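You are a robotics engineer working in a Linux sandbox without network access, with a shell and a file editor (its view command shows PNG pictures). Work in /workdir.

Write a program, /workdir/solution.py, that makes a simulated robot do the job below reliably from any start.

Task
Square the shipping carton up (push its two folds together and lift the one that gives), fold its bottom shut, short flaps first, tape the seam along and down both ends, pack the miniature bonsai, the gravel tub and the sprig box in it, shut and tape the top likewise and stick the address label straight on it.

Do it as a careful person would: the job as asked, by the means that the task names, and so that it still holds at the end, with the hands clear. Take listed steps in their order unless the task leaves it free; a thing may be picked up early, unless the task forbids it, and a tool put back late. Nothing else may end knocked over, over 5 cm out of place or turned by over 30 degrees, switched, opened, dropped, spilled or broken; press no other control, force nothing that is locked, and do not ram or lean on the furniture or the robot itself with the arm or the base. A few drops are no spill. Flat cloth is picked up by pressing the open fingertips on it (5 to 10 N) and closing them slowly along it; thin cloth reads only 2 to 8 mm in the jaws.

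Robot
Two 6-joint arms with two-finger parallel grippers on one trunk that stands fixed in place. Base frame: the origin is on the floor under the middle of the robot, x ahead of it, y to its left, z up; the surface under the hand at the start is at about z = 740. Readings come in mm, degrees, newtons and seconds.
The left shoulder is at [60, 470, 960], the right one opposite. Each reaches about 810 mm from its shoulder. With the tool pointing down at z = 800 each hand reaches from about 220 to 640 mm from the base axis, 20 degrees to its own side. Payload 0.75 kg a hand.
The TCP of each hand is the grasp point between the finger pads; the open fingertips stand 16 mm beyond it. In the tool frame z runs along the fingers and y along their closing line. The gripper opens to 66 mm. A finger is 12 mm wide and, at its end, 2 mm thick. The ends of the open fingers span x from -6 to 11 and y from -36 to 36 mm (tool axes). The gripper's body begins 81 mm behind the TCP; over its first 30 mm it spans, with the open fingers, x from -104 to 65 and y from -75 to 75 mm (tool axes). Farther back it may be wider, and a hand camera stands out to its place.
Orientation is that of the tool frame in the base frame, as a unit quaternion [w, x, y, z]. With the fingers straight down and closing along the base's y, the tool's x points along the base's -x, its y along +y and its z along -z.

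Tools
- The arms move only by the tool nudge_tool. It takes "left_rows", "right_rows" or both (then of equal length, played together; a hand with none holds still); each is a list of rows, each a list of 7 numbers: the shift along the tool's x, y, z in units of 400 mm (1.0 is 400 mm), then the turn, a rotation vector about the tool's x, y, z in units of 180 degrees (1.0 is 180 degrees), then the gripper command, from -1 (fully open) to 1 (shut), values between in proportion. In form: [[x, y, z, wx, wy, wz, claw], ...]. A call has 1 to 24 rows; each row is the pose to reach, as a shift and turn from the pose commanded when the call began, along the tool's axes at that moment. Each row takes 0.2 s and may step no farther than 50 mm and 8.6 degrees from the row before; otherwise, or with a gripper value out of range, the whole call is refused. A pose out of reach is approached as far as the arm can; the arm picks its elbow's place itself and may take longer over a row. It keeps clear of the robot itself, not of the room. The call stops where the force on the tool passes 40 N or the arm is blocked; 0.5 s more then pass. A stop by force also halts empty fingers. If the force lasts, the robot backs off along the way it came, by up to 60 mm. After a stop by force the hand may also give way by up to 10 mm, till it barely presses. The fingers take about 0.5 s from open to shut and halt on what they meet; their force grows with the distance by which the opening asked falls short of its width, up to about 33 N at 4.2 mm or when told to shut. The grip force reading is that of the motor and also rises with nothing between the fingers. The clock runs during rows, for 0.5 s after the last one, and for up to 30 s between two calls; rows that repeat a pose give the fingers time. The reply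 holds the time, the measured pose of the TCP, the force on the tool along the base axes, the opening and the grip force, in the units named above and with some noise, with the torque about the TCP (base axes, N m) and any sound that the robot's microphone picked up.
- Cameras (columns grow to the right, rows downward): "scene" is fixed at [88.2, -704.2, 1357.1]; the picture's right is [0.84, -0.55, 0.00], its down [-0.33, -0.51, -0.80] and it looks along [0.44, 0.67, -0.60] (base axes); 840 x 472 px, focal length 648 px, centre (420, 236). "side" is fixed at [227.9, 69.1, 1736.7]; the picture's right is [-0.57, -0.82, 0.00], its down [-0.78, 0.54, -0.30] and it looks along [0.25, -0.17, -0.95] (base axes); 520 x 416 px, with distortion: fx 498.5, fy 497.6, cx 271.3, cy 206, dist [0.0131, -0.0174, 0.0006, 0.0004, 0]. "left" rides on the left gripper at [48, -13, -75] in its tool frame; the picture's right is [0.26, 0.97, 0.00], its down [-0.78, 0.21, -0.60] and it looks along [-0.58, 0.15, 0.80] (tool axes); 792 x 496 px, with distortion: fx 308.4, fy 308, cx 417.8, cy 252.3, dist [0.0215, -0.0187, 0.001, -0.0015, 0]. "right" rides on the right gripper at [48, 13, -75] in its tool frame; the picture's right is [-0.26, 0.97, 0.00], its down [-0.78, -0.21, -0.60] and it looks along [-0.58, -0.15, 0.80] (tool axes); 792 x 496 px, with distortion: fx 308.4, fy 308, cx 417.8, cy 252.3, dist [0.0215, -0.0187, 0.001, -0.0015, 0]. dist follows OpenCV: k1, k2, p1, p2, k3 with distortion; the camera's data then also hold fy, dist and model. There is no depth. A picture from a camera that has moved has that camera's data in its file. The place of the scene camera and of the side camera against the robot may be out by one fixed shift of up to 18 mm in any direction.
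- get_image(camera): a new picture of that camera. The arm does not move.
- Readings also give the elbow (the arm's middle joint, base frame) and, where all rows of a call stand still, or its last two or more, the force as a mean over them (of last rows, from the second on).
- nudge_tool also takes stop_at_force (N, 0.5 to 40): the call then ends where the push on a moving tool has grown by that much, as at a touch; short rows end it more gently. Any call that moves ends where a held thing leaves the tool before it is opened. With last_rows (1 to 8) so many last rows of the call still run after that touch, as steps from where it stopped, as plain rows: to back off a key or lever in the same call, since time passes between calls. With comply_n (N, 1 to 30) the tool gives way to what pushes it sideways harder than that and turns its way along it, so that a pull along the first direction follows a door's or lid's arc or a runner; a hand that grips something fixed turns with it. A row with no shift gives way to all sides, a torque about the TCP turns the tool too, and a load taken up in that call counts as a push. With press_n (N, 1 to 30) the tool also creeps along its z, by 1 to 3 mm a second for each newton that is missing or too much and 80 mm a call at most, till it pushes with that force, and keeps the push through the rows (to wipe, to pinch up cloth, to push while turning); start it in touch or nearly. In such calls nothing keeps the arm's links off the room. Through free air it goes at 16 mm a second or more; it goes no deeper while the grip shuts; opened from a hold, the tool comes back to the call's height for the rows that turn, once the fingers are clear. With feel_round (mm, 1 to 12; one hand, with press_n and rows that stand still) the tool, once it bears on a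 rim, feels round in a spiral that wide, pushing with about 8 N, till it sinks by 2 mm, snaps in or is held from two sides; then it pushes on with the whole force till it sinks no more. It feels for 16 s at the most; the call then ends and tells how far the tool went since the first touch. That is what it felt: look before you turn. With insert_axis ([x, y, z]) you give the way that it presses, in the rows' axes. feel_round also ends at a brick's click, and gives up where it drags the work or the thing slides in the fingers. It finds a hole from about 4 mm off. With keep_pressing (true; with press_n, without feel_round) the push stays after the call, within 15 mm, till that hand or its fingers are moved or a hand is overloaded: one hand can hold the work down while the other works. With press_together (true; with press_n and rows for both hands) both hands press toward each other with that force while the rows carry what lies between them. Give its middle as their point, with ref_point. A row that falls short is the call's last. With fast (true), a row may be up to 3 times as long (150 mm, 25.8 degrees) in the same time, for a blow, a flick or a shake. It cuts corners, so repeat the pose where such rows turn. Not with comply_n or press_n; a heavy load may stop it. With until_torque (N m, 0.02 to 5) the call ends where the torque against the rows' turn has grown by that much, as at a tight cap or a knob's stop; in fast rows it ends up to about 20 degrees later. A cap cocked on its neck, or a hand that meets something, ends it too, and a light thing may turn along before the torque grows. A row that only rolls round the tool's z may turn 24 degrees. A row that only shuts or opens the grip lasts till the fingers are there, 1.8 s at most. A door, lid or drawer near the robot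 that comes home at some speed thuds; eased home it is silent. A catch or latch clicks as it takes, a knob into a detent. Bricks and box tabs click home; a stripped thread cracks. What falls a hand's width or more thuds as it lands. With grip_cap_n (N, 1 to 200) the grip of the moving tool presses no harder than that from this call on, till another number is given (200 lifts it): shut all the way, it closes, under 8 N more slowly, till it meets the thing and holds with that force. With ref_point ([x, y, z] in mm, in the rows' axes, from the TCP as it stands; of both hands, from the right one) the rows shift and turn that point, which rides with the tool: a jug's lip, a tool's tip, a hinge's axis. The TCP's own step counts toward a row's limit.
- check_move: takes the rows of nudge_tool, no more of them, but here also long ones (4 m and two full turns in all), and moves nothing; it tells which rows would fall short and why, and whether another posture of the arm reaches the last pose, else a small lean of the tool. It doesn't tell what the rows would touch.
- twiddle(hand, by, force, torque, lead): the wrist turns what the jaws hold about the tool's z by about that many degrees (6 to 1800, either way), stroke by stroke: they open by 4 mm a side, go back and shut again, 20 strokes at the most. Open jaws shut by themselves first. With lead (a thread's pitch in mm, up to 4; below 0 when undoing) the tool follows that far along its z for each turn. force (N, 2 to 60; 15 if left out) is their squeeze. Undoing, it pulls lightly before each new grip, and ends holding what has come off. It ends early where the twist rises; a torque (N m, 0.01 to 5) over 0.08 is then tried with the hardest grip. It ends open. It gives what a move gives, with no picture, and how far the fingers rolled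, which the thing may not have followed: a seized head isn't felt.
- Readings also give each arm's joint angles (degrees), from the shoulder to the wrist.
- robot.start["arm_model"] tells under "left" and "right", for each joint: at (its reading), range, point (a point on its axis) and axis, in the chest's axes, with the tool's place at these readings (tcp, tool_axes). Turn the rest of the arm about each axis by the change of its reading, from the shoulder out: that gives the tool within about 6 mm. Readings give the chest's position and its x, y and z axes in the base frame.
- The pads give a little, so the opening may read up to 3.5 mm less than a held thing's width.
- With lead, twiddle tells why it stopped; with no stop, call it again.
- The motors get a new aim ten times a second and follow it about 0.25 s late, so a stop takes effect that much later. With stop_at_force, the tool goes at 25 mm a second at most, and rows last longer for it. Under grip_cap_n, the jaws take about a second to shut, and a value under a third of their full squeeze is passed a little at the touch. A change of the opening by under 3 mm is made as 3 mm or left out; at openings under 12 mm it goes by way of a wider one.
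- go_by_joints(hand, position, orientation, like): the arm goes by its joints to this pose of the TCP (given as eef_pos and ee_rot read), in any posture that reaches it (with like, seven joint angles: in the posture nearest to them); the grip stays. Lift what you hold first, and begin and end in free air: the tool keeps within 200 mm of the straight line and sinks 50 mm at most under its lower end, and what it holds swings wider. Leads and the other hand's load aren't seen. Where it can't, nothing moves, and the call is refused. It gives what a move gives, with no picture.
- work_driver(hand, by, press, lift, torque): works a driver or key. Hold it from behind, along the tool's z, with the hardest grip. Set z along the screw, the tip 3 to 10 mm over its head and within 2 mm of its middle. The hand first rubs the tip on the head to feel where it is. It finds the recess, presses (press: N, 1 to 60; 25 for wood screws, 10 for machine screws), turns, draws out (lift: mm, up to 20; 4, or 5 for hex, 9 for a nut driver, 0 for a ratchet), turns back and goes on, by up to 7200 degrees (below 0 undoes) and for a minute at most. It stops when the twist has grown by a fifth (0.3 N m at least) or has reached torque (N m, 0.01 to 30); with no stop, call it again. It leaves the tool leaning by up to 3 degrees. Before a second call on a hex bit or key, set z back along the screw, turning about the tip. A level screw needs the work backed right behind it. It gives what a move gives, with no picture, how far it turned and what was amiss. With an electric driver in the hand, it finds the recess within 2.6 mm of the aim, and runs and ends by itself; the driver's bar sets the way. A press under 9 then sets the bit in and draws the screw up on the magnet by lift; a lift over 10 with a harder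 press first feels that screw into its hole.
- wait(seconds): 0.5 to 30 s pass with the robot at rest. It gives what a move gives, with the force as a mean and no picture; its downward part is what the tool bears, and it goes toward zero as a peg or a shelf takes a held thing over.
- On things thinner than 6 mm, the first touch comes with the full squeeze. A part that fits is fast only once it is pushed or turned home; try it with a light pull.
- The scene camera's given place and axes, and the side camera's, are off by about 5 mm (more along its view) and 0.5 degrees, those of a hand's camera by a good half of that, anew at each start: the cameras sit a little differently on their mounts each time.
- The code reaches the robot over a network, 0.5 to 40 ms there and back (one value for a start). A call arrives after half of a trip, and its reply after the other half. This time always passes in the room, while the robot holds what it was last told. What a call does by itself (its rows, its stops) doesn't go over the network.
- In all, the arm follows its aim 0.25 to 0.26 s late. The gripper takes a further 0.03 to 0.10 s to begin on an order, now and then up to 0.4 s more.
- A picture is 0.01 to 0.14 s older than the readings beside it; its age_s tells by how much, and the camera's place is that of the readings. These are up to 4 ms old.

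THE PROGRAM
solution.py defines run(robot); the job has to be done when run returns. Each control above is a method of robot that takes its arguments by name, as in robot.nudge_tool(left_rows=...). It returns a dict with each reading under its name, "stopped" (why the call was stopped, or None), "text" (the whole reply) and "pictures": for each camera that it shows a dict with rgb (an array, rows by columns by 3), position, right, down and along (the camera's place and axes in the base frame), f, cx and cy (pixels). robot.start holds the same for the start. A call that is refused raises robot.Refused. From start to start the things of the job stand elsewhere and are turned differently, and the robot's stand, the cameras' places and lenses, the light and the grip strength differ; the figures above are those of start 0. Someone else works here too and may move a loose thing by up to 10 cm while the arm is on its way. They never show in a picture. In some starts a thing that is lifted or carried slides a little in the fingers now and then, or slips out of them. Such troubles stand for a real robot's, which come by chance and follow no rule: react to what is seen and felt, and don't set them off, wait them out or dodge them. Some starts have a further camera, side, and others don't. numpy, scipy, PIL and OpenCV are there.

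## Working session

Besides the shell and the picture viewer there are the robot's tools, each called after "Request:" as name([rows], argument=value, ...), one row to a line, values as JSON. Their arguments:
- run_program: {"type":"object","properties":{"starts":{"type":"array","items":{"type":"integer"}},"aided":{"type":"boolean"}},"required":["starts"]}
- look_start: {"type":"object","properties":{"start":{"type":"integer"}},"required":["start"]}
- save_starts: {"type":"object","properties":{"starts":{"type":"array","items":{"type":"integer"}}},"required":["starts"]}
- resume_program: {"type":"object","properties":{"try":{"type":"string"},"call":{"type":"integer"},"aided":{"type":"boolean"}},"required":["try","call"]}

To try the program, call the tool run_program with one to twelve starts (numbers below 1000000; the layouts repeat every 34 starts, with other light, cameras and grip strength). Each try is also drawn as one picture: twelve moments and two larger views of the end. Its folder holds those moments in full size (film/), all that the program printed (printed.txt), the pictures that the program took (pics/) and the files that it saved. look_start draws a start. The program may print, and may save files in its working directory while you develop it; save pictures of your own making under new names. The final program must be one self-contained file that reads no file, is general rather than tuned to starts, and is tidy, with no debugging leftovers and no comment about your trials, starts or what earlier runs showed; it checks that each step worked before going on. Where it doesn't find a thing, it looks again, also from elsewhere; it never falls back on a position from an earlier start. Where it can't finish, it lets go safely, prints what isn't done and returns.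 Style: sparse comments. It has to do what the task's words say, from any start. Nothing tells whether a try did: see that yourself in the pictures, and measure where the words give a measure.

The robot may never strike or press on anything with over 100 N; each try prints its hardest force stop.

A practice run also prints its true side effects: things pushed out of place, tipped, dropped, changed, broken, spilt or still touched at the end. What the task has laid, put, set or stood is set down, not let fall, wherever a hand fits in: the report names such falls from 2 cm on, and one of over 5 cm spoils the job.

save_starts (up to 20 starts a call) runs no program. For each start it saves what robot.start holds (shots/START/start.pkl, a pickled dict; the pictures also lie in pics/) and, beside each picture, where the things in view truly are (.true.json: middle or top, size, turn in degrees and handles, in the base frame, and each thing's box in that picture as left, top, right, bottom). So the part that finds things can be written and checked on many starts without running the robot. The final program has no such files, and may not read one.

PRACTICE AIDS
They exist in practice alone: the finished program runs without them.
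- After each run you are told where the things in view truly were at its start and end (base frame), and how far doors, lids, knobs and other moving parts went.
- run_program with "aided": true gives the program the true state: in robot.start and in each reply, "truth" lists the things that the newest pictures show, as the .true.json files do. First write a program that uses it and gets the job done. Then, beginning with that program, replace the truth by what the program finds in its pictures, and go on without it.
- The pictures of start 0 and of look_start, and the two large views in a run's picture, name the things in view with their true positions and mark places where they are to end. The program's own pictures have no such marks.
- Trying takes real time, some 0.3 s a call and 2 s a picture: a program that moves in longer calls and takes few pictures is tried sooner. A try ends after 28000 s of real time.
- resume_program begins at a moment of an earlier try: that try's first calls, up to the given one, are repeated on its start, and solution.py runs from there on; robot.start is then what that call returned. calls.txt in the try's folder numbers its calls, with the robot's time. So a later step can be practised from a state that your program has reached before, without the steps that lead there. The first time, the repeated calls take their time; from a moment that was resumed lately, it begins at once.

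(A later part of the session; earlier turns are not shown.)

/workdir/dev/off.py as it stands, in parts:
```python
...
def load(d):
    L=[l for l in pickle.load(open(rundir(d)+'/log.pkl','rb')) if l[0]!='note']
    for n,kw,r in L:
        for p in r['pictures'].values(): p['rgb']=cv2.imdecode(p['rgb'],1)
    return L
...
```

```bash
cd /workdir && cat src/h_square.py src/f_clear.py
```

```text
#: Squaring the carton up
def low_tip(R): return R[:,2]*TIP-np.sign(R[2,1])*R[:,1]*35
def pry_pose(carton,hand,style,inward=0.,up=0.):
    """The lower fingertip before the ledge of the lower flap (left) or before the fold that gives (right)."""
    turn,roll=style
    if hand=='right': R=orient(carton.head+163+turn,31,roll); return carton.at(274-inward,-112,up)-low_tip(R),R
    R=orient(carton.head+45+turn,33,roll)
    return carton.at(0,inward-142,up)-low_tip(R)-R[:,0]*6*np.sign(R[:,0]@carton.v),R
def backstop_pose(carton,style,back=0.):
    """The shut left hand at the fold that stays on the table."""
    turn,roll=style
    return by_tip(carton.at(-110-back,-turn,-1),orient(carton.head+turn,41,roll))
def fold_pose(carton,shear,back=0.):
    """The open right hand behind the fold that gives."""
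    return carton.at(121+150*cos(shear)+back,0,max(22.3,3.5+150*sin(shear))),orient(carton.head+180,80+24*ramp(shear,45,75),180)
def shear_pose(carton,hand,style,back=0.,askew=0.):
    """A hand pinching a long flap of the standing carton near the end on its side."""
    turn,roll=style
    if hand=='right': p,R=carton.flap('front',0,62,0,72),orient(carton.head+180,55+turn,roll)
    else: p,R=carton.flap('back',0,64,0,-62),frame(orient(carton.head,53+turn)[:,2]-carton.v*askew,carton.v)@rz(roll)
    return p-R[:,2]*back,R
def raising(carton,goal,style,t,back=0.):
    """The left hand's pose while it stands the lying carton up at the goal."""
    upright=carton.but(lying=False).toward(goal.but(shear=carton.shear),t); p,R=shear_pose(upright,'left',style,back,.22*(1-t)); M=spin(upright.d*90*(1-t))
    lying=carton.at(75*cos(carton.shear),0,carton.BOARD+75*sin(carton.shear)); mid=lying+(goal.mid-lying)*t
    mid[2]=TABLE+132*sin(90*t)+(lying[2]-TABLE)*cos(90*t)+min(30*t,8)
    return mid+M@(p-upright.mid),M@R
PINCHES=list(product((0,-12,12),(0,180)))
PRY_MOVES=[Move('left',lambda carton,style:[pry_pose(carton,'left',style,*at) for at in((0,60),(0,0),(20,0))],list(product((0,-8),(90,-90))),66),
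 Move('right',lambda carton,style:[pry_pose(carton,'right',style,*at) for at in((0,60),(0,0),(45,58))],list(product((0,15,30),(90,-90))),66)]
PUSH_MOVES=[Move('left',lambda carton,style:[above(backstop_pose(carton,style,12),70),backstop_pose(carton,style,12),backstop_pose(carton,style)],list(product((0,15,25),(90,-90)))),
 Move('right',lambda carton,_:[above(fold_pose(carton,5,16),70),*(fold_pose(carton,shear) for shear in(5,50,98))],gap=66)]
def raise_move(goal): return Move('left',lambda carton,style:[raising(carton.but(shear=max(carton.shear,45)),goal,style,*at) for at in((0,55),(0,0),(.33,0),(.66,0),(1,0))],PINCHES,46)
def shear_move(hand): return Move(hand,lambda carton,style:[shear_pose(carton,hand,style,65),*(shear_pose(carton.but(shear=shear),hand,style) for shear in(carton.shear,148))],PINCHES,44)
def bench(rig,like,moves): return station(rig,moves,like,range(360,451,15),range(-30,91,15),range(-100,-69,5))
def shear_bench(rig): return bench(rig,Carton(385,15,-85,48),[Sweep(*({'shear':shear} for shear in(70,95,120,140))),*map(shear_move,HANDS),*(Move(m.hand,lambda carton,style,m=m:m.path(carton.but(shear=90),style),m.styles,m.gap) for m in FLAP_MOVES)])
def bring_flat(rig):
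    """Pushes the flat carton to where both hands can open it."""
    moves=[*PRY_MOVES,*PUSH_MOVES,raise_move(shear_bench(rig))]
    for _ in range(6):
        for may_drag in(False,True):
            goal=station(rig,moves,rig.carton,range(420,556,15),range(-200,-19,15),range(-105,-69,5),partial(first_push,rig,may_drag))
            if can_make(rig,moves,goal): break
        if goal is rig.carton: break
        shove(rig,*first_push(rig,may_drag,goal))
    if not can_make(rig,moves,least=-12): raise Trouble('there is no room to open the carton')
def pry(rig,entry):
    """Pins the lower layer and lifts the free fold, so that the walls keep enough of an angle to be pushed open. Returns the entry height for another try."""
    carton,*styles=approach(rig,*PRY_MOVES); floor={hand:0. for hand in HANDS}
    def at(hand,inward,up): return pry_pose(carton,hand,styles[hand=='right'],inward,up+floor[hand])
    def height(hand): p,R=rig[hand].pose; return (p+low_tip(R))[2]-TABLE-floor[hand]
    rig.move_both({h:at(h,0,12) for h in HANDS},25); rig.settle(*HANDS); rig.move_both({h:at(h,0,-7) for h in HANDS},5)
    floor={h:height(h) for h in HANDS}; DBG('floor',floor,MISS())
    rig.move('left',*at('left',0,entry),step=5); rig.settle('left',tolerance=.7); rig.move('left',*at('left',19,entry),step=4); DBG('in',MISS('left'))
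    for up in(3,-2):
        if height('left')<8.5 or up>0: rig.move('left',*at('left',20,up),step=3); DBG('pin',height('left'))
    pinned=height('left'); between=1.8<pinned<6.5
    if between:
        rig.move('right',*at('right',0,-2)); rig.move('right',*at('right',24,-2),step=4); DBG('under',MISS('right'))
        rig.play({'right':[at('right',24+.8*min(a,12)+142*(1-cos(a)),138*sin(a)) for a in np.arange(1.5,24.1,1.5)]}); DBG_LOOK('lifted'); rig.wait(12)
        rig.move('right',*at('right',38,25),step=6)
    rig.move('left',*at('left',20,pinned+3.5),step=5); rig.move('left',*at('left',-5,pinned+6.5),step=9)
    rig.move('right',*at('right',2,17),step=8); rig.move_both({h:at(h,0,60) for h in HANDS})
    expect(rig,carton.but(shear=2+2*between)); track(rig,('right',),shear=5)
    return entry if between else entry+2*np.sign(4-pinned)
def push_folds(rig):
    """Pushes the two folds together and follows the one that rises."""
    carton,style,_=approach(rig,*PUSH_MOVES); left,right=rig['left'],rig['right']
    rig.move_both({'left':backstop_pose(carton,style,12),'right':fold_pose(carton,5,16)},30); rig.settle(*HANDS,tolerance=1.5)
    rig.move_both({'left':backstop_pose(carton,style),'right':fold_pose(carton,5)},6); shear=5
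    for goal,force in((7,3.5),(10,6),(15,7.5),(25,7.5),(45,5.5),(70,4),(98,4)):
        right.exert(-carton.d*force); left.exert(carton.d*min(force,6))
        rig.play({'left':[left.aim],'right':[fold_pose(carton,a) for a in np.linspace(shear,goal,(goal-shear)//3+3)[1:]]}); shear=goal; DBG_LOOK(goal)
        if norm(right.miss)>35: break
    else: rig.wait(5)
    left.exert(); right.exert()
    rig.play({'left':[left.aim],'right':[fold_pose(carton,a,(shear-a)*.3) for a in np.arange(shear,min(39,shear-6),-5)]})
    rig.withdraw(left=UP*120-carton.d*20,right=UP*90+carton.d*40)
    expect(rig,carton.but(shear=shear/2)); track(rig,shear=20)
def open_tube(rig):
    entry=6
    for attempt in range(6):
        if rig.carton.shear>36: return
        if rig.carton.shear<25:
            bring_flat(rig)
            if rig.carton.shear<3.8 or attempt: entry=pry(rig,entry)
            if not can_make(rig,PUSH_MOVES): bring_flat(rig)
        if rig.carton.shear>3.5: push_folds(rig)
    if rig.carton.shear<=36: raise Trouble('the carton did not open')
def stand_up(rig):
    """Stands the tube on its top flaps."""
    if not rig.carton.lying: return
    open_tube(rig); goal=shear_bench(rig); rest(rig,'right'); carton,style=approach(rig,raise_move(goal))
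    rig.move('left',*raising(carton,goal,style,0,42)); rig.settle('left'); rig.move('left',*raising(carton,goal,style,0),step=15); pinch(rig,['left'])
    rig.play({'left':[raising(carton,goal,style,t) for t in np.linspace(0,1,16)[1:]]}); rig.shift('left',-UP*8,step=4); rig.grip(['left'],44)
    expect(rig,goal.but(shear=carton.shear)); rig.move('left',*shear_pose(rig.carton,'left',style,65),step=20); rig['left'].held=None; track(rig,shear=6)
def square(rig):
    """Shears the tube past square, as far as its creases need to come back to a right angle."""
    stand_up(rig); beyond=50.; goal=shear_bench(rig); within_reach(rig,map(shear_move,HANDS),shear_bench)
    for _ in range(5):
        if abs(rig.carton.shear-90)<3.5: return
        carton,*styles=approach(rig,*map(shear_move,HANDS)); way=np.sign(90-carton.shear)
        def poses(state,back=0.): return {h:shear_pose(state,h,style,back) for h,style in zip(HANDS,styles)}
        def sweep(start,end): rig.play({h:[poses(start.toward(end,t))[h] for t in np.linspace(0,1,int(abs(end.shear-start.shear)/5)+2)[1:]] for h in HANDS})
        rig.move_both(poses(carton,40)); rig.settle(*HANDS); rig.move_both(poses(carton),15); pinch(rig,HANDS); far,upright=goal.but(shear=90+way*beyond),goal.but(shear=90)
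        sweep(carton,far); DBG_LOOK('sheared'); rig.wait(3); sweep(far,upright); rig.settle(*HANDS,tolerance=2,tries=2); rig.grip(HANDS,44); rig.move_both(poses(upright,65),20)
        for hand in HANDS: rig[hand].held=None
        expect(rig,upright); short=way*(90-track(rig,shear=10).shear); beyond=min(beyond+1.5*short,66) if short>0 else 42
    if abs(rig.carton.shear-90)>6: raise Trouble('the carton is not square')

#: Making room
PACKING={'sprig box':(0,36,20),'gravel tub':(21,58,0),'bonsai':(2,34,0)}
CARRYING={'sprig box':24,'gravel tub':45,'bonsai':28}
GYRATION=100.
WIDTH={'sprig box':50,'gravel tub':52,'bonsai':52}
def grasp_pose(place,style,back=0.):
    turn,lean,height,offset=style; head=place[2]+turn; R=orient(head,90+lean)
    return spot(place,height)+level(head)*offset-R[:,2]*back,R
def grasp_styles(hand,name,place,packing=False):
    """Ways to take an item (turn, lean, height, offset), the most natural first."""
    natural=bearing(spot(place)-shoulder(hand))-place[2]
    turns=sorted((0,180) if name=='sprig box' else range(0,360,20),key=lambda turn:abs(wrap(turn-natural)))
    ways=[(lean,CARRYING[name],offset) for offset in((0,24,-24) if name=='sprig box' else(0,)) for lean in(0,-20,20,-35,35,-48,48)]
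    return [(turn,*way) for way in([PACKING[name]] if packing else ways) for turn in turns]
def grasp_move(hand,name,place,packing=False): return Move(hand,lambda _,style:[grasp_pose(place,style,back) for back in(95,0)],grasp_styles(hand,name,place,packing),66,(name,),2)
def parking_line(rig): return min(310,rig.ground[:,1].max()-30)
def best_grasp(rig,hand,name,place,beside=None):
    """How well an item can be taken now, or later with the open carton standing that far beside the parking line."""
    return grasp_move(hand,name,place,bool(beside)).best(rig,Carton(375,parking_line(rig)-beside,-90,closed_below=True).but(front=-20,back=-20) if beside else rig.carton)[0]
def carrying(place,goal,style,lift):
    n=int(max(norm((goal-place)[:2])/35,abs(goal[2]-place[2])/7))+2
    return [above(grasp_pose(place+(goal-place)*t,style),lift) for t in np.linspace(0,1,n)]
def take(rig,hand,name,plan):
    """Takes hold of an item. plan gives the style, and whatever goes with it, for the item's place; that is returned."""
    place,planned=close_in(rig,hand,name,plan,lambda place,planned:[grasp_pose(place,planned[0],back) for back in(95,0)],66); style=planned[0]
    DBG('take',name,place,TRUE(name),style); rig.move(hand,*grasp_pose(place,style,60)); rig.move(hand,*grasp_pose(place,style),step=15); rig.settle(hand,tolerance=1.5)
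    rig.grip([hand],0,6,10); DBG('opening',rig[hand].opening)
    if not -12<rig[hand].opening-WIDTH[name]<8: rig.grip([hand],66); raise Trouble(f'the {name} was missed')
    del rig.things[name]; rig[hand].hold(name,(0,0,25,45)); rig[hand].exert(UP); rig[hand].taken_at=rig[hand].aim
    return planned
def set_down(rig,hand,pose):
    rig.move(hand,*above(pose,4),step=15); rig[hand].exert(); rig.move(hand,*above(pose,-2))
    if rig[hand].miss[2]>12: raise Trouble(f'the {rig[hand].held} does not go down')
    rig.grip([hand],66); rig[hand].hold(None)
def put_back(rig,hand):
    name,pose=rig[hand].held,rig[hand].taken_at
    rig.travel(hand,above(pose,110),None,[pose]); set_down(rig,hand,pose); note(rig,name,rig.places[name]); rig.withdraw(**{hand:-pose[1][:,2]*95})
def parking(rig,hand,name,place):
    """The style of grasp, a good place out of the way and the height for carrying an item there. The right hand only passes items on."""
    others=[thing for other,thing in rig.things.items() if other!=name]; radius=norm(THINGS[name].bounds[0][1][:2]); skip=(name,'table')
    def room(points): return np.min([block_gap(thing,points) for thing in others],0)
    line=parking_line(rig) if hand=='left' else 70; points=rig.ground[(room(rig.ground+UP*9)>radius+8)&(rig.ground[:,1]>=line-70)]
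    cost=norm(points-spot(place),axis=1)+6*np.maximum(80-room(points+UP*9),0)+5*np.maximum(line-points[:,1],0)*(hand=='left')
    least=min(5,best_grasp(rig,hand,name,place)); move=grasp_move(hand,name,place)
    styles=[style for style in move.styles if move.rate(rig,rig.carton,style)>=least][:3]
    for beside,point,turn in product((245,290),points[np.argsort(cost)[:120]],(0,30,-30,60,-60)):
        lift=20 if room(np.linspace(spot(place,20),point+UP*20,20))[2:].min()>=radius else 105
        swing=bearing(point-shoulder(hand))-bearing(spot(place)-shoulder(hand)); goal=np.array([*point[:2],place[2]+swing+turn])
        for style in styles if best_grasp(rig,'left',name,goal,beside*(hand=='left'))>=7 else():
            if rig.rate(hand,carrying(place,goal,style,lift)[::3]+[grasp_pose(goal,style,back) for back in(0,95)],66,skip)>=least-2: return style,goal,lift
    raise Trouble(f'there is no place for the {name}')
def make_room(rig):
    """Moves the items to the left, away from where the carton is worked on."""
    parked=[]
    for _ in range(8):
        names=[name for name in ITEMS if name in rig.things and (name not in parked and rig.places[name][1]<parking_line(rig)-15 or best_grasp(rig,'left',name,rig.places[name],290)<3)]
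        if not names: return
        hand,name=max(product(HANDS,sorted(names,key=lambda name:-rig.places[name][1])),key=lambda job:min(1,best_grasp(rig,*job,rig.places[job[1]])))
        style,goal,lift=take(rig,hand,name,lambda place:parking(rig,hand,name,place))
        path=carrying(rig.places[name],goal,style,lift); rig.move(hand,*path[0],step=20); rig.play({hand:path}); set_down(rig,hand,grasp_pose(goal,style))
        note(rig,name,goal); rig.move(hand,*grasp_pose(goal,style,95),step=25); parked+=[name]*(hand=='left'); DBG('parked',name,goal,lift)
    raise Trouble('the items are still in the way')
def shoved(carton,side,length,turn,t=1.):
    """The flat carton part way through a push along one of its axes."""
    head=carton.head+turn*t; x,y,_=carton.at(75,0,0)+level(carton.head+side+turn*t/2)*length*t-level(head)*75
    return carton.but(x=x,y=y,head=head)
def shoving(carton,side,length,turn,style):
    """Open fingertips push an edge, as far off its middle as the turn calls for, or press on top and drag."""
    on_top,*angles=style
    def pose(t,back=0.):
        now=shoved(carton,side,length,turn,t); head=now.head+side; depth=(136 if side%180 else 188)+back
        if on_top: return by_tip(now.at(75,0,12+back),orient(now.head+105,*angles))
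        return by_tip(now.at(75,0,4.5)-level(head)*depth-level(head+90)*GYRATION**2*np.radians(turn)/length,orient(head,*angles))
    return [above(pose(0,14),55),pose(0,14),*(pose(t) for t in np.linspace(0,1,int(length/12)+3)),pose(1,14),above(pose(1,14),55)]
def shove_plans(carton,goal):
    """Sequences of one or two pushes (side, length, turn) that bring the flat carton to its goal, best first."""
    way=goal.at(75,0,0)-carton.at(75,0,0); wanted=goal.head-carton.head; plans=[]
    for side,corner,share in product((0,90,180,270),(90,-90),(1,.5,0)):
        sides,turns=(side,side+corner),(wanted*share,wanted*(1-share)); state=carton; plan=[]
        lengths=np.linalg.solve(np.array([level(carton.head+sides[k]+(turns[0]+wanted*k)/2)[:2] for k in(0,1)]).T,way[:2])
        for push,length,turn in zip(sides,lengths,turns):
            plan=plan+[(push,max(length,8,GYRATION**2*np.radians(abs(turn))/(135 if push%180 else 85)),turn)]; state=shoved(state,*plan[-1])
            if apart(state,goal)<min(16,apart(carton,goal)-6): plans.append((apart(state,goal)+8*len(plan),plan))
    return [plan for _,plan in sorted(plans)]
def shover(rig,carton,push,may_drag):
    """The move for a push, if a hand can make it and the carton meets nothing on its way."""
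    if min(footing(rig,shoved(carton,*push,t)) for t in(.3,.6,1))<min(0,footing(rig,carton)): return None
    ways=product((False,True) if may_drag and abs(push[2])<4 else(False,),HANDS[::-1])
    moves=(Move(hand,lambda carton,style:shoving(carton,*push,style)[::2],list(product((on_top,),(80,65,95,50,110),(0,180))),66) for on_top,hand in ways)
    return next((move for move in moves if move.best(rig,carton)[0]>=2),None)
def first_push(rig,may_drag,goal):
    """The first push of a feasible way to the goal, and its move."""
    for push,*later in shove_plans(rig.carton,goal):
        move=shover(rig,rig.carton,push,may_drag)
        if move and(not later or shover(rig,shoved(rig.carton,*push),later[0],may_drag)): return push,move
def shove(rig,push,move):
    hand=move.hand; carton,style=approach(rig,move); path=shoving(carton,*push,style); DBG('shove',hand,push,style,shoved(carton,*push))
    rig.move(hand,*path[1],step=25); rig.settle(hand,tolerance=2); rig[hand].exert(-UP*7*style[0])
    rig.play({hand:rig[hand].line(*path[2],step=5)+path[3:-2]}); rig.settle(hand,tolerance=2,tries=2); rig[hand].exert()
    rig.play({hand:path[-2:]}); expect(rig,shoved(carton,*push)); track(rig,(hand,))
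```

```bash
cd /workdir && cat > tmp/oor.py <<'E'
import pickle,glob,re,sys
for d in sorted(glob.glob('runs/09[3-9]*')+glob.glob('runs/1*')) if len(sys.argv)<2 else glob.glob('runs/'+sys.argv[1]+'*'):
    try: L=pickle.load(open(d+'/log.pkl','rb'))
    except: continue
    seen=0
    for i,(n,kw,r) in enumerate(L):
        t=r.get('text','')
        if 'out of reach' in t or 'short by' in t:
            h='left' if 'left_rows' in kw else 'right'; m=[l for l in t.split('\n') if 'reach' in l or 'short by' in l]; seen+=1
            if seen<4: print(d[5:],i,[k[0] for k in kw if 'rows' in k],r[h+'_joint angles'],r[h+'_eef_pos'],m[0][:230])
E
python3 tmp/oor.py | tail -40
```

```text
093_start31 230 ['l', 'r'] [72.7, 56.2, 0.0, 72.4, -95.5, 22.8, 20.8] [331.3, -142.7, 781.1] left hand out of reach, approached as far as the arm can: row 4 (row 4: the arm would meet the robot's body; short by 4.0 mm and 0.0 degrees)
097_start20 189 ['l'] [81.1, 43.6, 0.0, 91.8, -117.9, 52.3, 52.8] [290.7, -100.3, 887.5] left hand out of reach, approached as far as the arm can: row 1 (row 1: the arm would meet the robot's body; short by 8.0 mm and 1.0 degrees)
097_start20 215 ['l'] [80.9, 43.6, 0.0, 91.8, -118.1, 51.7, 53.0] [291.1, -101.0, 886.6] left hand out of reach, approached as far as the arm can: row 1 (row 1: the arm would meet the robot's body; short by 6.0 mm and 1.0 degrees)
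107_start34 146 ['l', 'r'] [70.4, 47.3, 0.0, 91.7, -116.5, 24.4, 43.5] [332.4, -75.1, 780.2] left hand out of reach, approached as far as the arm can: row 2 (row 2: the arm would meet the robot's body; short by 3.0 mm and 0.0 degrees)
109_start34 115 ['r'] [-5.0, 6.6, 0.0, 143.7, 63.1, 8.1, 103.9] [389.6, -474.0, 812.3] right hand out of reach, approached as far as the arm can: row 5 (row 5: the arm can't take that pose from this posture; short by 5.0 mm and 2.0 degrees)
111_start50 197 ['l', 'r'] [71.8, 64.6, 0.0, 55.0, -74.5, 11.1, -8.6] [320.9, -205.2, 781.3] left hand out of reach, approached as far as the arm can: row 4 (row 4: the arm would meet the robot's body; short by 4.0 mm and 0.0 degrees)
113_start54 189 ['l'] [81.0, 42.3, 0.0, 94.6, -119.1, 52.5, 54.7] [289.4, -91.5, 887.4] left hand out of reach, approached as far as the arm can: row 1 (row 1: the arm would meet the robot's body; short by 7.0 mm and 1.0 degrees)
113_start54 215 ['l'] [80.4, 43.3, 0.0, 94.6, -118.5, 52.2, 54.4] [294.6, -87.2, 875.1] left hand out of reach, approached as far as the arm can: row 1 (row 1: the arm would meet the robot's body; short by 11.0 mm and 1.0 degrees)
113_start54 241 ['l'] [80.4, 43.5, 0.0, 94.3, -118.6, 52.1, 54.3] [294.5, -88.1, 874.1] left hand out of reach, approached as far as the arm can: row 1 (row 1: the arm would meet the robot's body; short by 10.0 mm and 1.0 degrees)
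113_start56 130 ['r'] [50.8, 13.1, 0.0, 128.4, 23.4, 50.9, -139.1] [189.1, -214.3, 816.9] right hand out of reach, approached as far as the arm can: row 1 (row 1: the arm would meet the robot's body; short by 18.0 mm and 1.0 degrees)
113_start56 156 ['r'] [49.7, 12.7, 0.0, 128.3, 22.7, 51.8, -137.6] [193.4, -218.9, 819.2] right hand out of reach, approached as far as the arm can: row 12 (row 12: the arm would meet the robot's body; short by 3.0 mm and 2.0 degrees)
113_start56 161 ['r'] [50.7, 14.6, 0.0, 128.0, 23.2, 49.8, -139.0] [192.3, -213.8, 809.2] right hand out of reach, approached as far as the arm can: row 1 (row 1: the arm would meet the robot's body; short by 10.0 mm and 0.0 degrees)
113_start61 116 ['r'] [58.3, 19.1, 0.0, 131.7, -23.7, 26.5, 75.5] [256.9, -219.5, 766.3] right hand out of reach, approached as far as the arm can: row 3 (row 3: the arm would meet the robot's body; short by 5.0 mm and 0.0 degrees)
```

```bash
cd /workdir && sed -n '30,200p' src/a_kin.py; ./out 113_start56 . 150 | sed -n '12,26p'; ./out 113_start54 . 150 | sed -n '/== 3/,+4p'
```

```text
def cos(deg): return np.cos(np.radians(deg))
def rx(deg): c,s=cos(deg),sin(deg); return np.array([[1,0,0],[0,c,-s],[0,s,c]])
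def ry(deg): c,s=cos(deg),sin(deg); return np.array([[c,0,s],[0,1,0],[-s,0,c]])
def rz(deg): c,s=cos(deg),sin(deg); return np.array([[c,-s,0],[s,c,0],[0,0,1]])
def spin(vector): return Rotation.from_rotvec(vector,degrees=True).as_matrix()
def spin_of(R): return Rotation.from_matrix(R).as_rotvec(degrees=True)
def wrap(deg,period=360): return (deg+period/2)%period-period/2
def unit(v): return np.asarray(v,float)/norm(v,axis=-1,keepdims=True)
def level(head): return np.array([cos(head),sin(head),0.])
def bearing(v): return np.degrees(np.arctan2(v[1],v[0]))
def cross(a,b): return a[...,[1,2,0]]*b[...,[2,0,1]]-a[...,[2,0,1]]*b[...,[1,2,0]]
def frame(z,y):
    z=unit(z); y=unit(y-z*(y@z))
    return np.stack([cross(y,z),y,z],1)
def orient(head,down,roll=0.):
    """Tool orientation; at roll 0 the fingers close level and the camera is underneath."""
    return rz(head)@ry(down)@FLANGE_TO_TOOL@rz(roll)
def by_tip(point,R): return point-R[:,2]*TIP,R
def shoulder(hand): return np.array([60,-470.*SIDE[hand],960])
def chain(hand,q):
    """TCP, tool axes, and a point on and the direction of each joint axis."""
    s=SIDE[hand]; base=shoulder(hand); waist=rz(s*q[0]); upper=waist@ry(q[1]); fore=upper@ry(q[2]-90)
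    elbow=base+upper@[60,0,300]; wrist=elbow+fore[:,0]*300; flange=fore@rx(s*q[3])@ry(q[4])
    axes=np.array([s*UP,upper[:,1],upper[:,1],s*fore[:,0],flange[:,1],s*flange[:,0]])
    return wrist+flange[:,0]*WRIST,flange@rx(s*q[5])@FLANGE_TO_TOOL,np.array([base,base,elbow,wrist,wrist,wrist]),axes
def fk(hand,q): return chain(hand,q)[:2]
def mounted(hand,error,p,R): M=spin(error[3:]); return shoulder(hand)+M@(p-shoulder(hand))+error[:3],M@R
def chains(hand,Q):
    """Elbows, wrists, TCPs and tool axes of many postures at once."""
    s=SIDE[hand]
    def about(axis,deg): return Rotation.from_rotvec(deg[:,None]*np.eye(3)[axis],degrees=True).as_matrix()
    upper=about(2,s*Q[:,0])@about(1,Q[:,1]); fore=upper@about(1,Q[:,2]-90)
    elbow=shoulder(hand)+upper@[60,0,300]; wrist=elbow+fore[...,0]*300
    flange=fore@about(0,s*Q[:,3])@about(1,Q[:,4])@about(0,s*Q[:,5])
    return elbow,wrist,wrist+flange[...,0]*WRIST,flange@FLANGE_TO_TOOL
def ik(hand,p,R,near=None):
    s=SIDE[hand]; wrist=p-R[:,2]*WRIST-shoulder(hand); r=np.hypot(*wrist[:2]); span=norm(wrist); upper=np.hypot(60,300)
    if not 60<span<upper+299: return None
    lean=np.arctan2(r,wrist[2])-np.arccos((upper**2+span**2-300**2)/(2*upper*span))
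    pitch=np.degrees(np.arctan2(upper*np.cos(lean)-wrist[2],r-upper*np.sin(lean)))
    q2=np.degrees(lean-np.arctan2(60,300)); M=(rz(bearing(wrist))@ry(pitch)).T@R@FLANGE_TO_TOOL.T
    hand_angles=np.degrees([s*np.arctan2(M[1,0],-M[2,0]),np.arccos(np.clip(M[0,0],-1,1)),s*np.arctan2(M[0,1],M[0,2])])
    q=np.array([s*bearing(wrist),q2,pitch-q2+90,*hand_angles])
    if near is None: return q
    options=np.array([q,flipped(q)]); options[:,3::2]=near[3::2]+wrap(options[:,3::2]-near[3::2])
    return options[np.abs(options-near).sum(1).argmin()]
def flipped(q): return np.array([*q[:3],wrap(q[3]+180),-q[4],wrap(q[5]+180)])
def jacobian(hand,q):
    p,_,points,axes=chain(hand,q)
    return np.vstack([cross(axes,p-points).T/1000,axes.T])
def slack(hand,q):
    """How far each joint sags under the arm's weight, and how far friction makes it trail."""
    p,_,points,axes=chain(hand,q); base,elbow,wrist=points[1:4]; load=np.zeros(6)
    for mass,centre,n in((.8,base+.68*(elbow-base),2),(.75,elbow+.6*(wrist-elbow),3),(.95,(wrist+p)/2,6)):
        load[:n]+=(cross(centre-points[:n],-UP*mass*.00981)*axes[:n]).sum(1)
    return load*[0,.135,.15,.3,.15,0],np.array([.21,.2+.05*abs(load[1]),.42,.1,.1,.22])
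def hand_balls(hand,gap):
    """Spheres (x, y, z, radius) that cover the gripper, in tool axes."""
    fingers=[(0,s*(gap/2+y),z,r) for s in(-1,1) for y,z,r in((1,12,6),(4,0,11),(8,-18,17),(12,-40,24),(12,-62,26))]
    rail=[(x,y,-85,18) for x in(-17,17) for y in(-60,-30,0,30,60)]
    body=[(-5,0,-115,42),(0,0,-160,42),(0,0,-200,45),(-90,0,-113,35),(-55,0,-110,25),(50,13*SIDE[hand],-85,25)]
    return np.array(fingers+rail+body,float)
def arm_balls(hand,Q,gap,load=()):
    elbow,wrist,p,R=chains(hand,np.atleast_2d(Q)); balls=np.vstack([hand_balls(hand,gap),*load]); t=np.linspace(0,.85,5)[:,None]
    centres=[p[:,None]+balls[:,:3]@R.transpose(0,2,1),elbow[:,None]+(wrist-elbow)[:,None]*t,shoulder(hand)+(elbow-shoulder(hand))[:,None]*t[2:]]
    return np.concatenate(centres,1),np.r_[balls[:,3],[40]*5,[50]*3]
def spare(hand,Q):
    """Least room to the joint limits, the wrist's singularity, full stretch and the robot's trunk."""
    Q=np.atleast_2d(Q); centres,radii=arm_balls(hand,Q,66); stretch=norm(chains(hand,Q)[1]-shoulder(hand),axis=1).max()
    trunk=(np.maximum(centres[...,0]-174,centres[...,2]-846)-radii).min()+6
    lean=np.abs(Q[:,4:5])*np.c_[cos(Q[:,3]),sin(Q[:,3])]; bend=norm(np.linspace(lean,np.vstack([lean[1:],lean[-1]]),6),axis=-1)
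    return min((Q-Q_LOW).min(),(Q_HIGH-Q).min(),bend.min()-10,(592-stretch)*.7,trunk)
def postures(hand,path):
    """The better of the two wrist branches along a path of poses: its spare room and joint angles."""
    Q=[ik(hand,p,R) for p,R,*_ in path]
    if any(q is None for q in Q): return -99,None
    Q=np.unwrap(Q,period=360,axis=0); other=(Q-Q[0])*[1,1,1,1,-1,1]+flipped(Q[0])
    return max(((spare(hand,x),x) for x in(Q,other)),key=lambda option:min(option[0],20)+3*(option[1][0,4]>0))
def block(origin,head,*spans):
    """An obstacle made of boxes, each given by its least and greatest corner."""
    low,high=np.array(spans,float).transpose(1,0,2)
    return np.array(origin,float),rz(head),(low+high)/2,(high-low)/2
def block_gap(thing,points):
    origin,R,centres,halves=thing; beyond=np.abs(((points-origin)@R)[...,None,:]-centres)-halves
    return (norm(np.maximum(beyond,0),axis=-1)+np.minimum(beyond.max(-1),0)).min(-1)
86 take gravel tub 321,86,0 |T 318,88,771 y-7 t0 300,0,45,0
91 opening 50
97 parked gravel tub 550,310,38 20
== 2 open the carton #97
97 station <385,15,-85.0 s48.0 0,0,0,0> 46 33,10,10,10,10,10,10,10,10
97 station <480,-170,-95.0 s2.0L 0,0,0,0> 10.3 4.9,6,5.4,6.4,10
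102 track 3 <357,-121,-101.2 s2.1L 0,0,0,0> 99 0.7 |T 357,-119 y-101 t0 lw2
102 shove right 0,35,3.2 False,95,0 <347,-155,-98.0 s2.1L 0,0,0,0>
112 track 3 <357,-123,-101.0 s2.0L 0,0,0,0> 98 0.5 |T 356,-120 y-101 t0 lw2
112 station <480,-170,-95.0 s2.0L 0,0,0,0> 10.3 4.9,6,6.4,5.4,10
116 track 3 <356,-123,-100.9 s1.8L 0,0,0,0> 99 0.6 |T 356,-120 y-101 t0 lw2
116 shove right 0,37,6 False,95,0 <344,-158,-94.9 s1.8L 0,0,0,0>
123 track 3 <345,-159,-97.4 s1.8L 0,0,0,0> 97 0.6 |T 345,-157 y-97 t0 lw2
123 station <480,-170,-95.0 s1.8L 0,0,0,0> 10.3 6,4.9,6.4,5.4,10
129 track 3 <348,-160,-97.5 s2.3L 0,0,0,0> 100 0.9 |T 345,-157 y-97 t0 lw2
== 3 stand it up #181
181 station <385,15,-85.0 s48.0 0,0,0,0> 67 72,10,10,10,10,10,10,10,10
Trouble in the step "stand it up": a pose was out of reach
stand_up:1072 approach:751 settle:234 play:204 check:213
211 review <431,-107,-92.8 s49.1L 0,0,0,0> 88 |T 427,-107 y-93 t0 rb1
```

```bash
cd /workdir && cp -r src bak/src_0045 && ls && wc -l src/*.py && cat src/a_kin.py
```

```text
__pycache__
bak
bd
bf
bx
dev
dr
last
mk
mo
out
pics
runs
shots
solution.py
src
start0
tmp
   114 src/a_kin.py
   180 src/b_rig.py
   239 src/c_see.py
   161 src/d_find.py
    72 src/e_plan.py
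   101 src/f_clear.py
   111 src/g_flaps.py
   110 src/h_square.py
   169 src/i_tape.py
    38 src/j_turn.py
    61 src/k_pack.py
    52 src/l_label.py
    63 src/y_run.py
  1471 total
"""Builds, packs, tapes and labels a shipping carton with two arms. Millimetres, degrees and newtons throughout."""
import re
from contextlib import suppress
from copy import copy
from functools import partial
from itertools import product, takewhile

import cv2
import numpy as np
from scipy.spatial.transform import Rotation

HANDS=('left','right')
SIDE={'left':-1,'right':1}
OTHER={'left':'right','right':'left'}
TABLE=740.
UP=np.array([0,0,1.])
Q_LOW=np.array([-175,-104,2,-175,-105,-175.])
Q_HIGH=np.array([175,70,155,175,126,175.])
STIFFNESS=np.array([72,160,136,100,60,20.])
FLANGE_TO_TOOL=np.array([[0,0,1.],[0,1,0],[-1,0,0]])
WRIST=199.6
TIP=16.
norm=np.linalg.norm

class Trouble(Exception):
    """A step did not go as planned."""

#: Geometry and kinematics
def sin(deg): return np.sin(np.radians(deg))
def cos(deg): return np.cos(np.radians(deg))
def rx(deg): c,s=cos(deg),sin(deg); return np.array([[1,0,0],[0,c,-s],[0,s,c]])
def ry(deg): c,s=cos(deg),sin(deg); return np.array([[c,0,s],[0,1,0],[-s,0,c]])
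def rz(deg): c,s=cos(deg),sin(deg); return np.array([[c,-s,0],[s,c,0],[0,0,1]])
def spin(vector): return Rotation.from_rotvec(vector,degrees=True).as_matrix()
def spin_of(R): return Rotation.from_matrix(R).as_rotvec(degrees=True)
def wrap(deg,period=360): return (deg+period/2)%period-period/2
def unit(v): return np.asarray(v,float)/norm(v,axis=-1,keepdims=True)
def level(head): return np.array([cos(head),sin(head),0.])
def bearing(v): return np.degrees(np.arctan2(v[1],v[0]))
def cross(a,b): return a[...,[1,2,0]]*b[...,[2,0,1]]-a[...,[2,0,1]]*b[...,[1,2,0]]
def frame(z,y):
    z=unit(z); y=unit(y-z*(y@z))
    return np.stack([cross(y,z),y,z],1)
def orient(head,down,roll=0.):
    """Tool orientation; at roll 0 the fingers close level and the camera is underneath."""
    return rz(head)@ry(down)@FLANGE_TO_TOOL@rz(roll)
def by_tip(point,R): return point-R[:,2]*TIP,R
def shoulder(hand): return np.array([60,-470.*SIDE[hand],960])
def chain(hand,q):
    """TCP, tool axes, and a point on and the direction of each joint axis."""
    s=SIDE[hand]; base=shoulder(hand); waist=rz(s*q[0]); upper=waist@ry(q[1]); fore=upper@ry(q[2]-90)
    elbow=base+upper@[60,0,300]; wrist=elbow+fore[:,0]*300; flange=fore@rx(s*q[3])@ry(q[4])
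    axes=np.array([s*UP,upper[:,1],upper[:,1],s*fore[:,0],flange[:,1],s*flange[:,0]])
    return wrist+flange[:,0]*WRIST,flange@rx(s*q[5])@FLANGE_TO_TOOL,np.array([base,base,elbow,wrist,wrist,wrist]),axes
def fk(hand,q): return chain(hand,q)[:2]
def mounted(hand,error,p,R): M=spin(error[3:]); return shoulder(hand)+M@(p-shoulder(hand))+error[:3],M@R
def chains(hand,Q):
    """Elbows, wrists, TCPs and tool axes of many postures at once."""
    s=SIDE[hand]
    def about(axis,deg): return Rotation.from_rotvec(deg[:,None]*np.eye(3)[axis],degrees=True).as_matrix()
    upper=about(2,s*Q[:,0])@about(1,Q[:,1]); fore=upper@about(1,Q[:,2]-90)
    elbow=shoulder(hand)+upper@[60,0,300]; wrist=elbow+fore[...,0]*300
    flange=fore@about(0,s*Q[:,3])@about(1,Q[:,4])@about(0,s*Q[:,5])
    return elbow,wrist,wrist+flange[...,0]*WRIST,flange@FLANGE_TO_TOOL
def ik(hand,p,R,near=None):
    s=SIDE[hand]; wrist=p-R[:,2]*WRIST-shoulder(hand); r=np.hypot(*wrist[:2]); span=norm(wrist); upper=np.hypot(60,300)
    if not 60<span<upper+299: return None
    lean=np.arctan2(r,wrist[2])-np.arccos((upper**2+span**2-300**2)/(2*upper*span))
    pitch=np.degrees(np.arctan2(upper*np.cos(lean)-wrist[2],r-upper*np.sin(lean)))
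    q2=np.degrees(lean-np.arctan2(60,300)); M=(rz(bearing(wrist))@ry(pitch)).T@R@FLANGE_TO_TOOL.T
    hand_angles=np.degrees([s*np.arctan2(M[1,0],-M[2,0]),np.arccos(np.clip(M[0,0],-1,1)),s*np.arctan2(M[0,1],M[0,2])])
    q=np.array([s*bearing(wrist),q2,pitch-q2+90,*hand_angles])
    if near is None: return q
    options=np.array([q,flipped(q)]); options[:,3::2]=near[3::2]+wrap(options[:,3::2]-near[3::2])
    return options[np.abs(options-near).sum(1).argmin()]
def flipped(q): return np.array([*q[:3],wrap(q[3]+180),-q[4],wrap(q[5]+180)])
def jacobian(hand,q):
    p,_,points,axes=chain(hand,q)
    return np.vstack([cross(axes,p-points).T/1000,axes.T])
def slack(hand,q):
    """How far each joint sags under the arm's weight, and how far friction makes it trail."""
    p,_,points,axes=chain(hand,q); base,elbow,wrist=points[1:4]; load=np.zeros(6)
    for mass,centre,n in((.8,base+.68*(elbow-base),2),(.75,elbow+.6*(wrist-elbow),3),(.95,(wrist+p)/2,6)):
        load[:n]+=(cross(centre-points[:n],-UP*mass*.00981)*axes[:n]).sum(1)
    return load*[0,.135,.15,.3,.15,0],np.array([.21,.2+.05*abs(load[1]),.42,.1,.1,.22])
def hand_balls(hand,gap):
    """Spheres (x, y, z, radius) that cover the gripper, in tool axes."""
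    fingers=[(0,s*(gap/2+y),z,r) for s in(-1,1) for y,z,r in((1,12,6),(4,0,11),(8,-18,17),(12,-40,24),(12,-62,26))]
    rail=[(x,y,-85,18) for x in(-17,17) for y in(-60,-30,0,30,60)]
    body=[(-5,0,-115,42),(0,0,-160,42),(0,0,-200,45),(-90,0,-113,35),(-55,0,-110,25),(50,13*SIDE[hand],-85,25)]
    return np.array(fingers+rail+body,float)
def arm_balls(hand,Q,gap,load=()):
    elbow,wrist,p,R=chains(hand,np.atleast_2d(Q)); balls=np.vstack([hand_balls(hand,gap),*load]); t=np.linspace(0,.85,5)[:,None]
    centres=[p[:,None]+balls[:,:3]@R.transpose(0,2,1),elbow[:,None]+(wrist-elbow)[:,None]*t,shoulder(hand)+(elbow-shoulder(hand))[:,None]*t[2:]]
    return np.concatenate(centres,1),np.r_[balls[:,3],[40]*5,[50]*3]
def spare(hand,Q):
    """Least room to the joint limits, the wrist's singularity, full stretch and the robot's trunk."""
    Q=np.atleast_2d(Q); centres,radii=arm_balls(hand,Q,66); stretch=norm(chains(hand,Q)[1]-shoulder(hand),axis=1).max()
    trunk=(np.maximum(centres[...,0]-174,centres[...,2]-846)-radii).min()+6
    lean=np.abs(Q[:,4:5])*np.c_[cos(Q[:,3]),sin(Q[:,3])]; bend=norm(np.linspace(lean,np.vstack([lean[1:],lean[-1]]),6),axis=-1)
    return min((Q-Q_LOW).min(),(Q_HIGH-Q).min(),bend.min()-10,(592-stretch)*.7,trunk)
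def postures(hand,path):
    """The better of the two wrist branches along a path of poses: its spare room and joint angles."""
    Q=[ik(hand,p,R) for p,R,*_ in path]
    if any(q is None for q in Q): return -99,None
    Q=np.unwrap(Q,period=360,axis=0); other=(Q-Q[0])*[1,1,1,1,-1,1]+flipped(Q[0])
    return max(((spare(hand,x),x) for x in(Q,other)),key=lambda option:min(option[0],20)+3*(option[1][0,4]>0))
def block(origin,head,*spans):
    """An obstacle made of boxes, each given by its least and greatest corner."""
    low,high=np.array(spans,float).transpose(1,0,2)
    return np.array(origin,float),rz(head),(low+high)/2,(high-low)/2
def block_gap(thing,points):
    origin,R,centres,halves=thing; beyond=np.abs(((points-origin)@R)[...,None,:]-centres)-halves
    return (norm(np.maximum(beyond,0),axis=-1)+np.minimum(beyond.max(-1),0)).min(-1)
```

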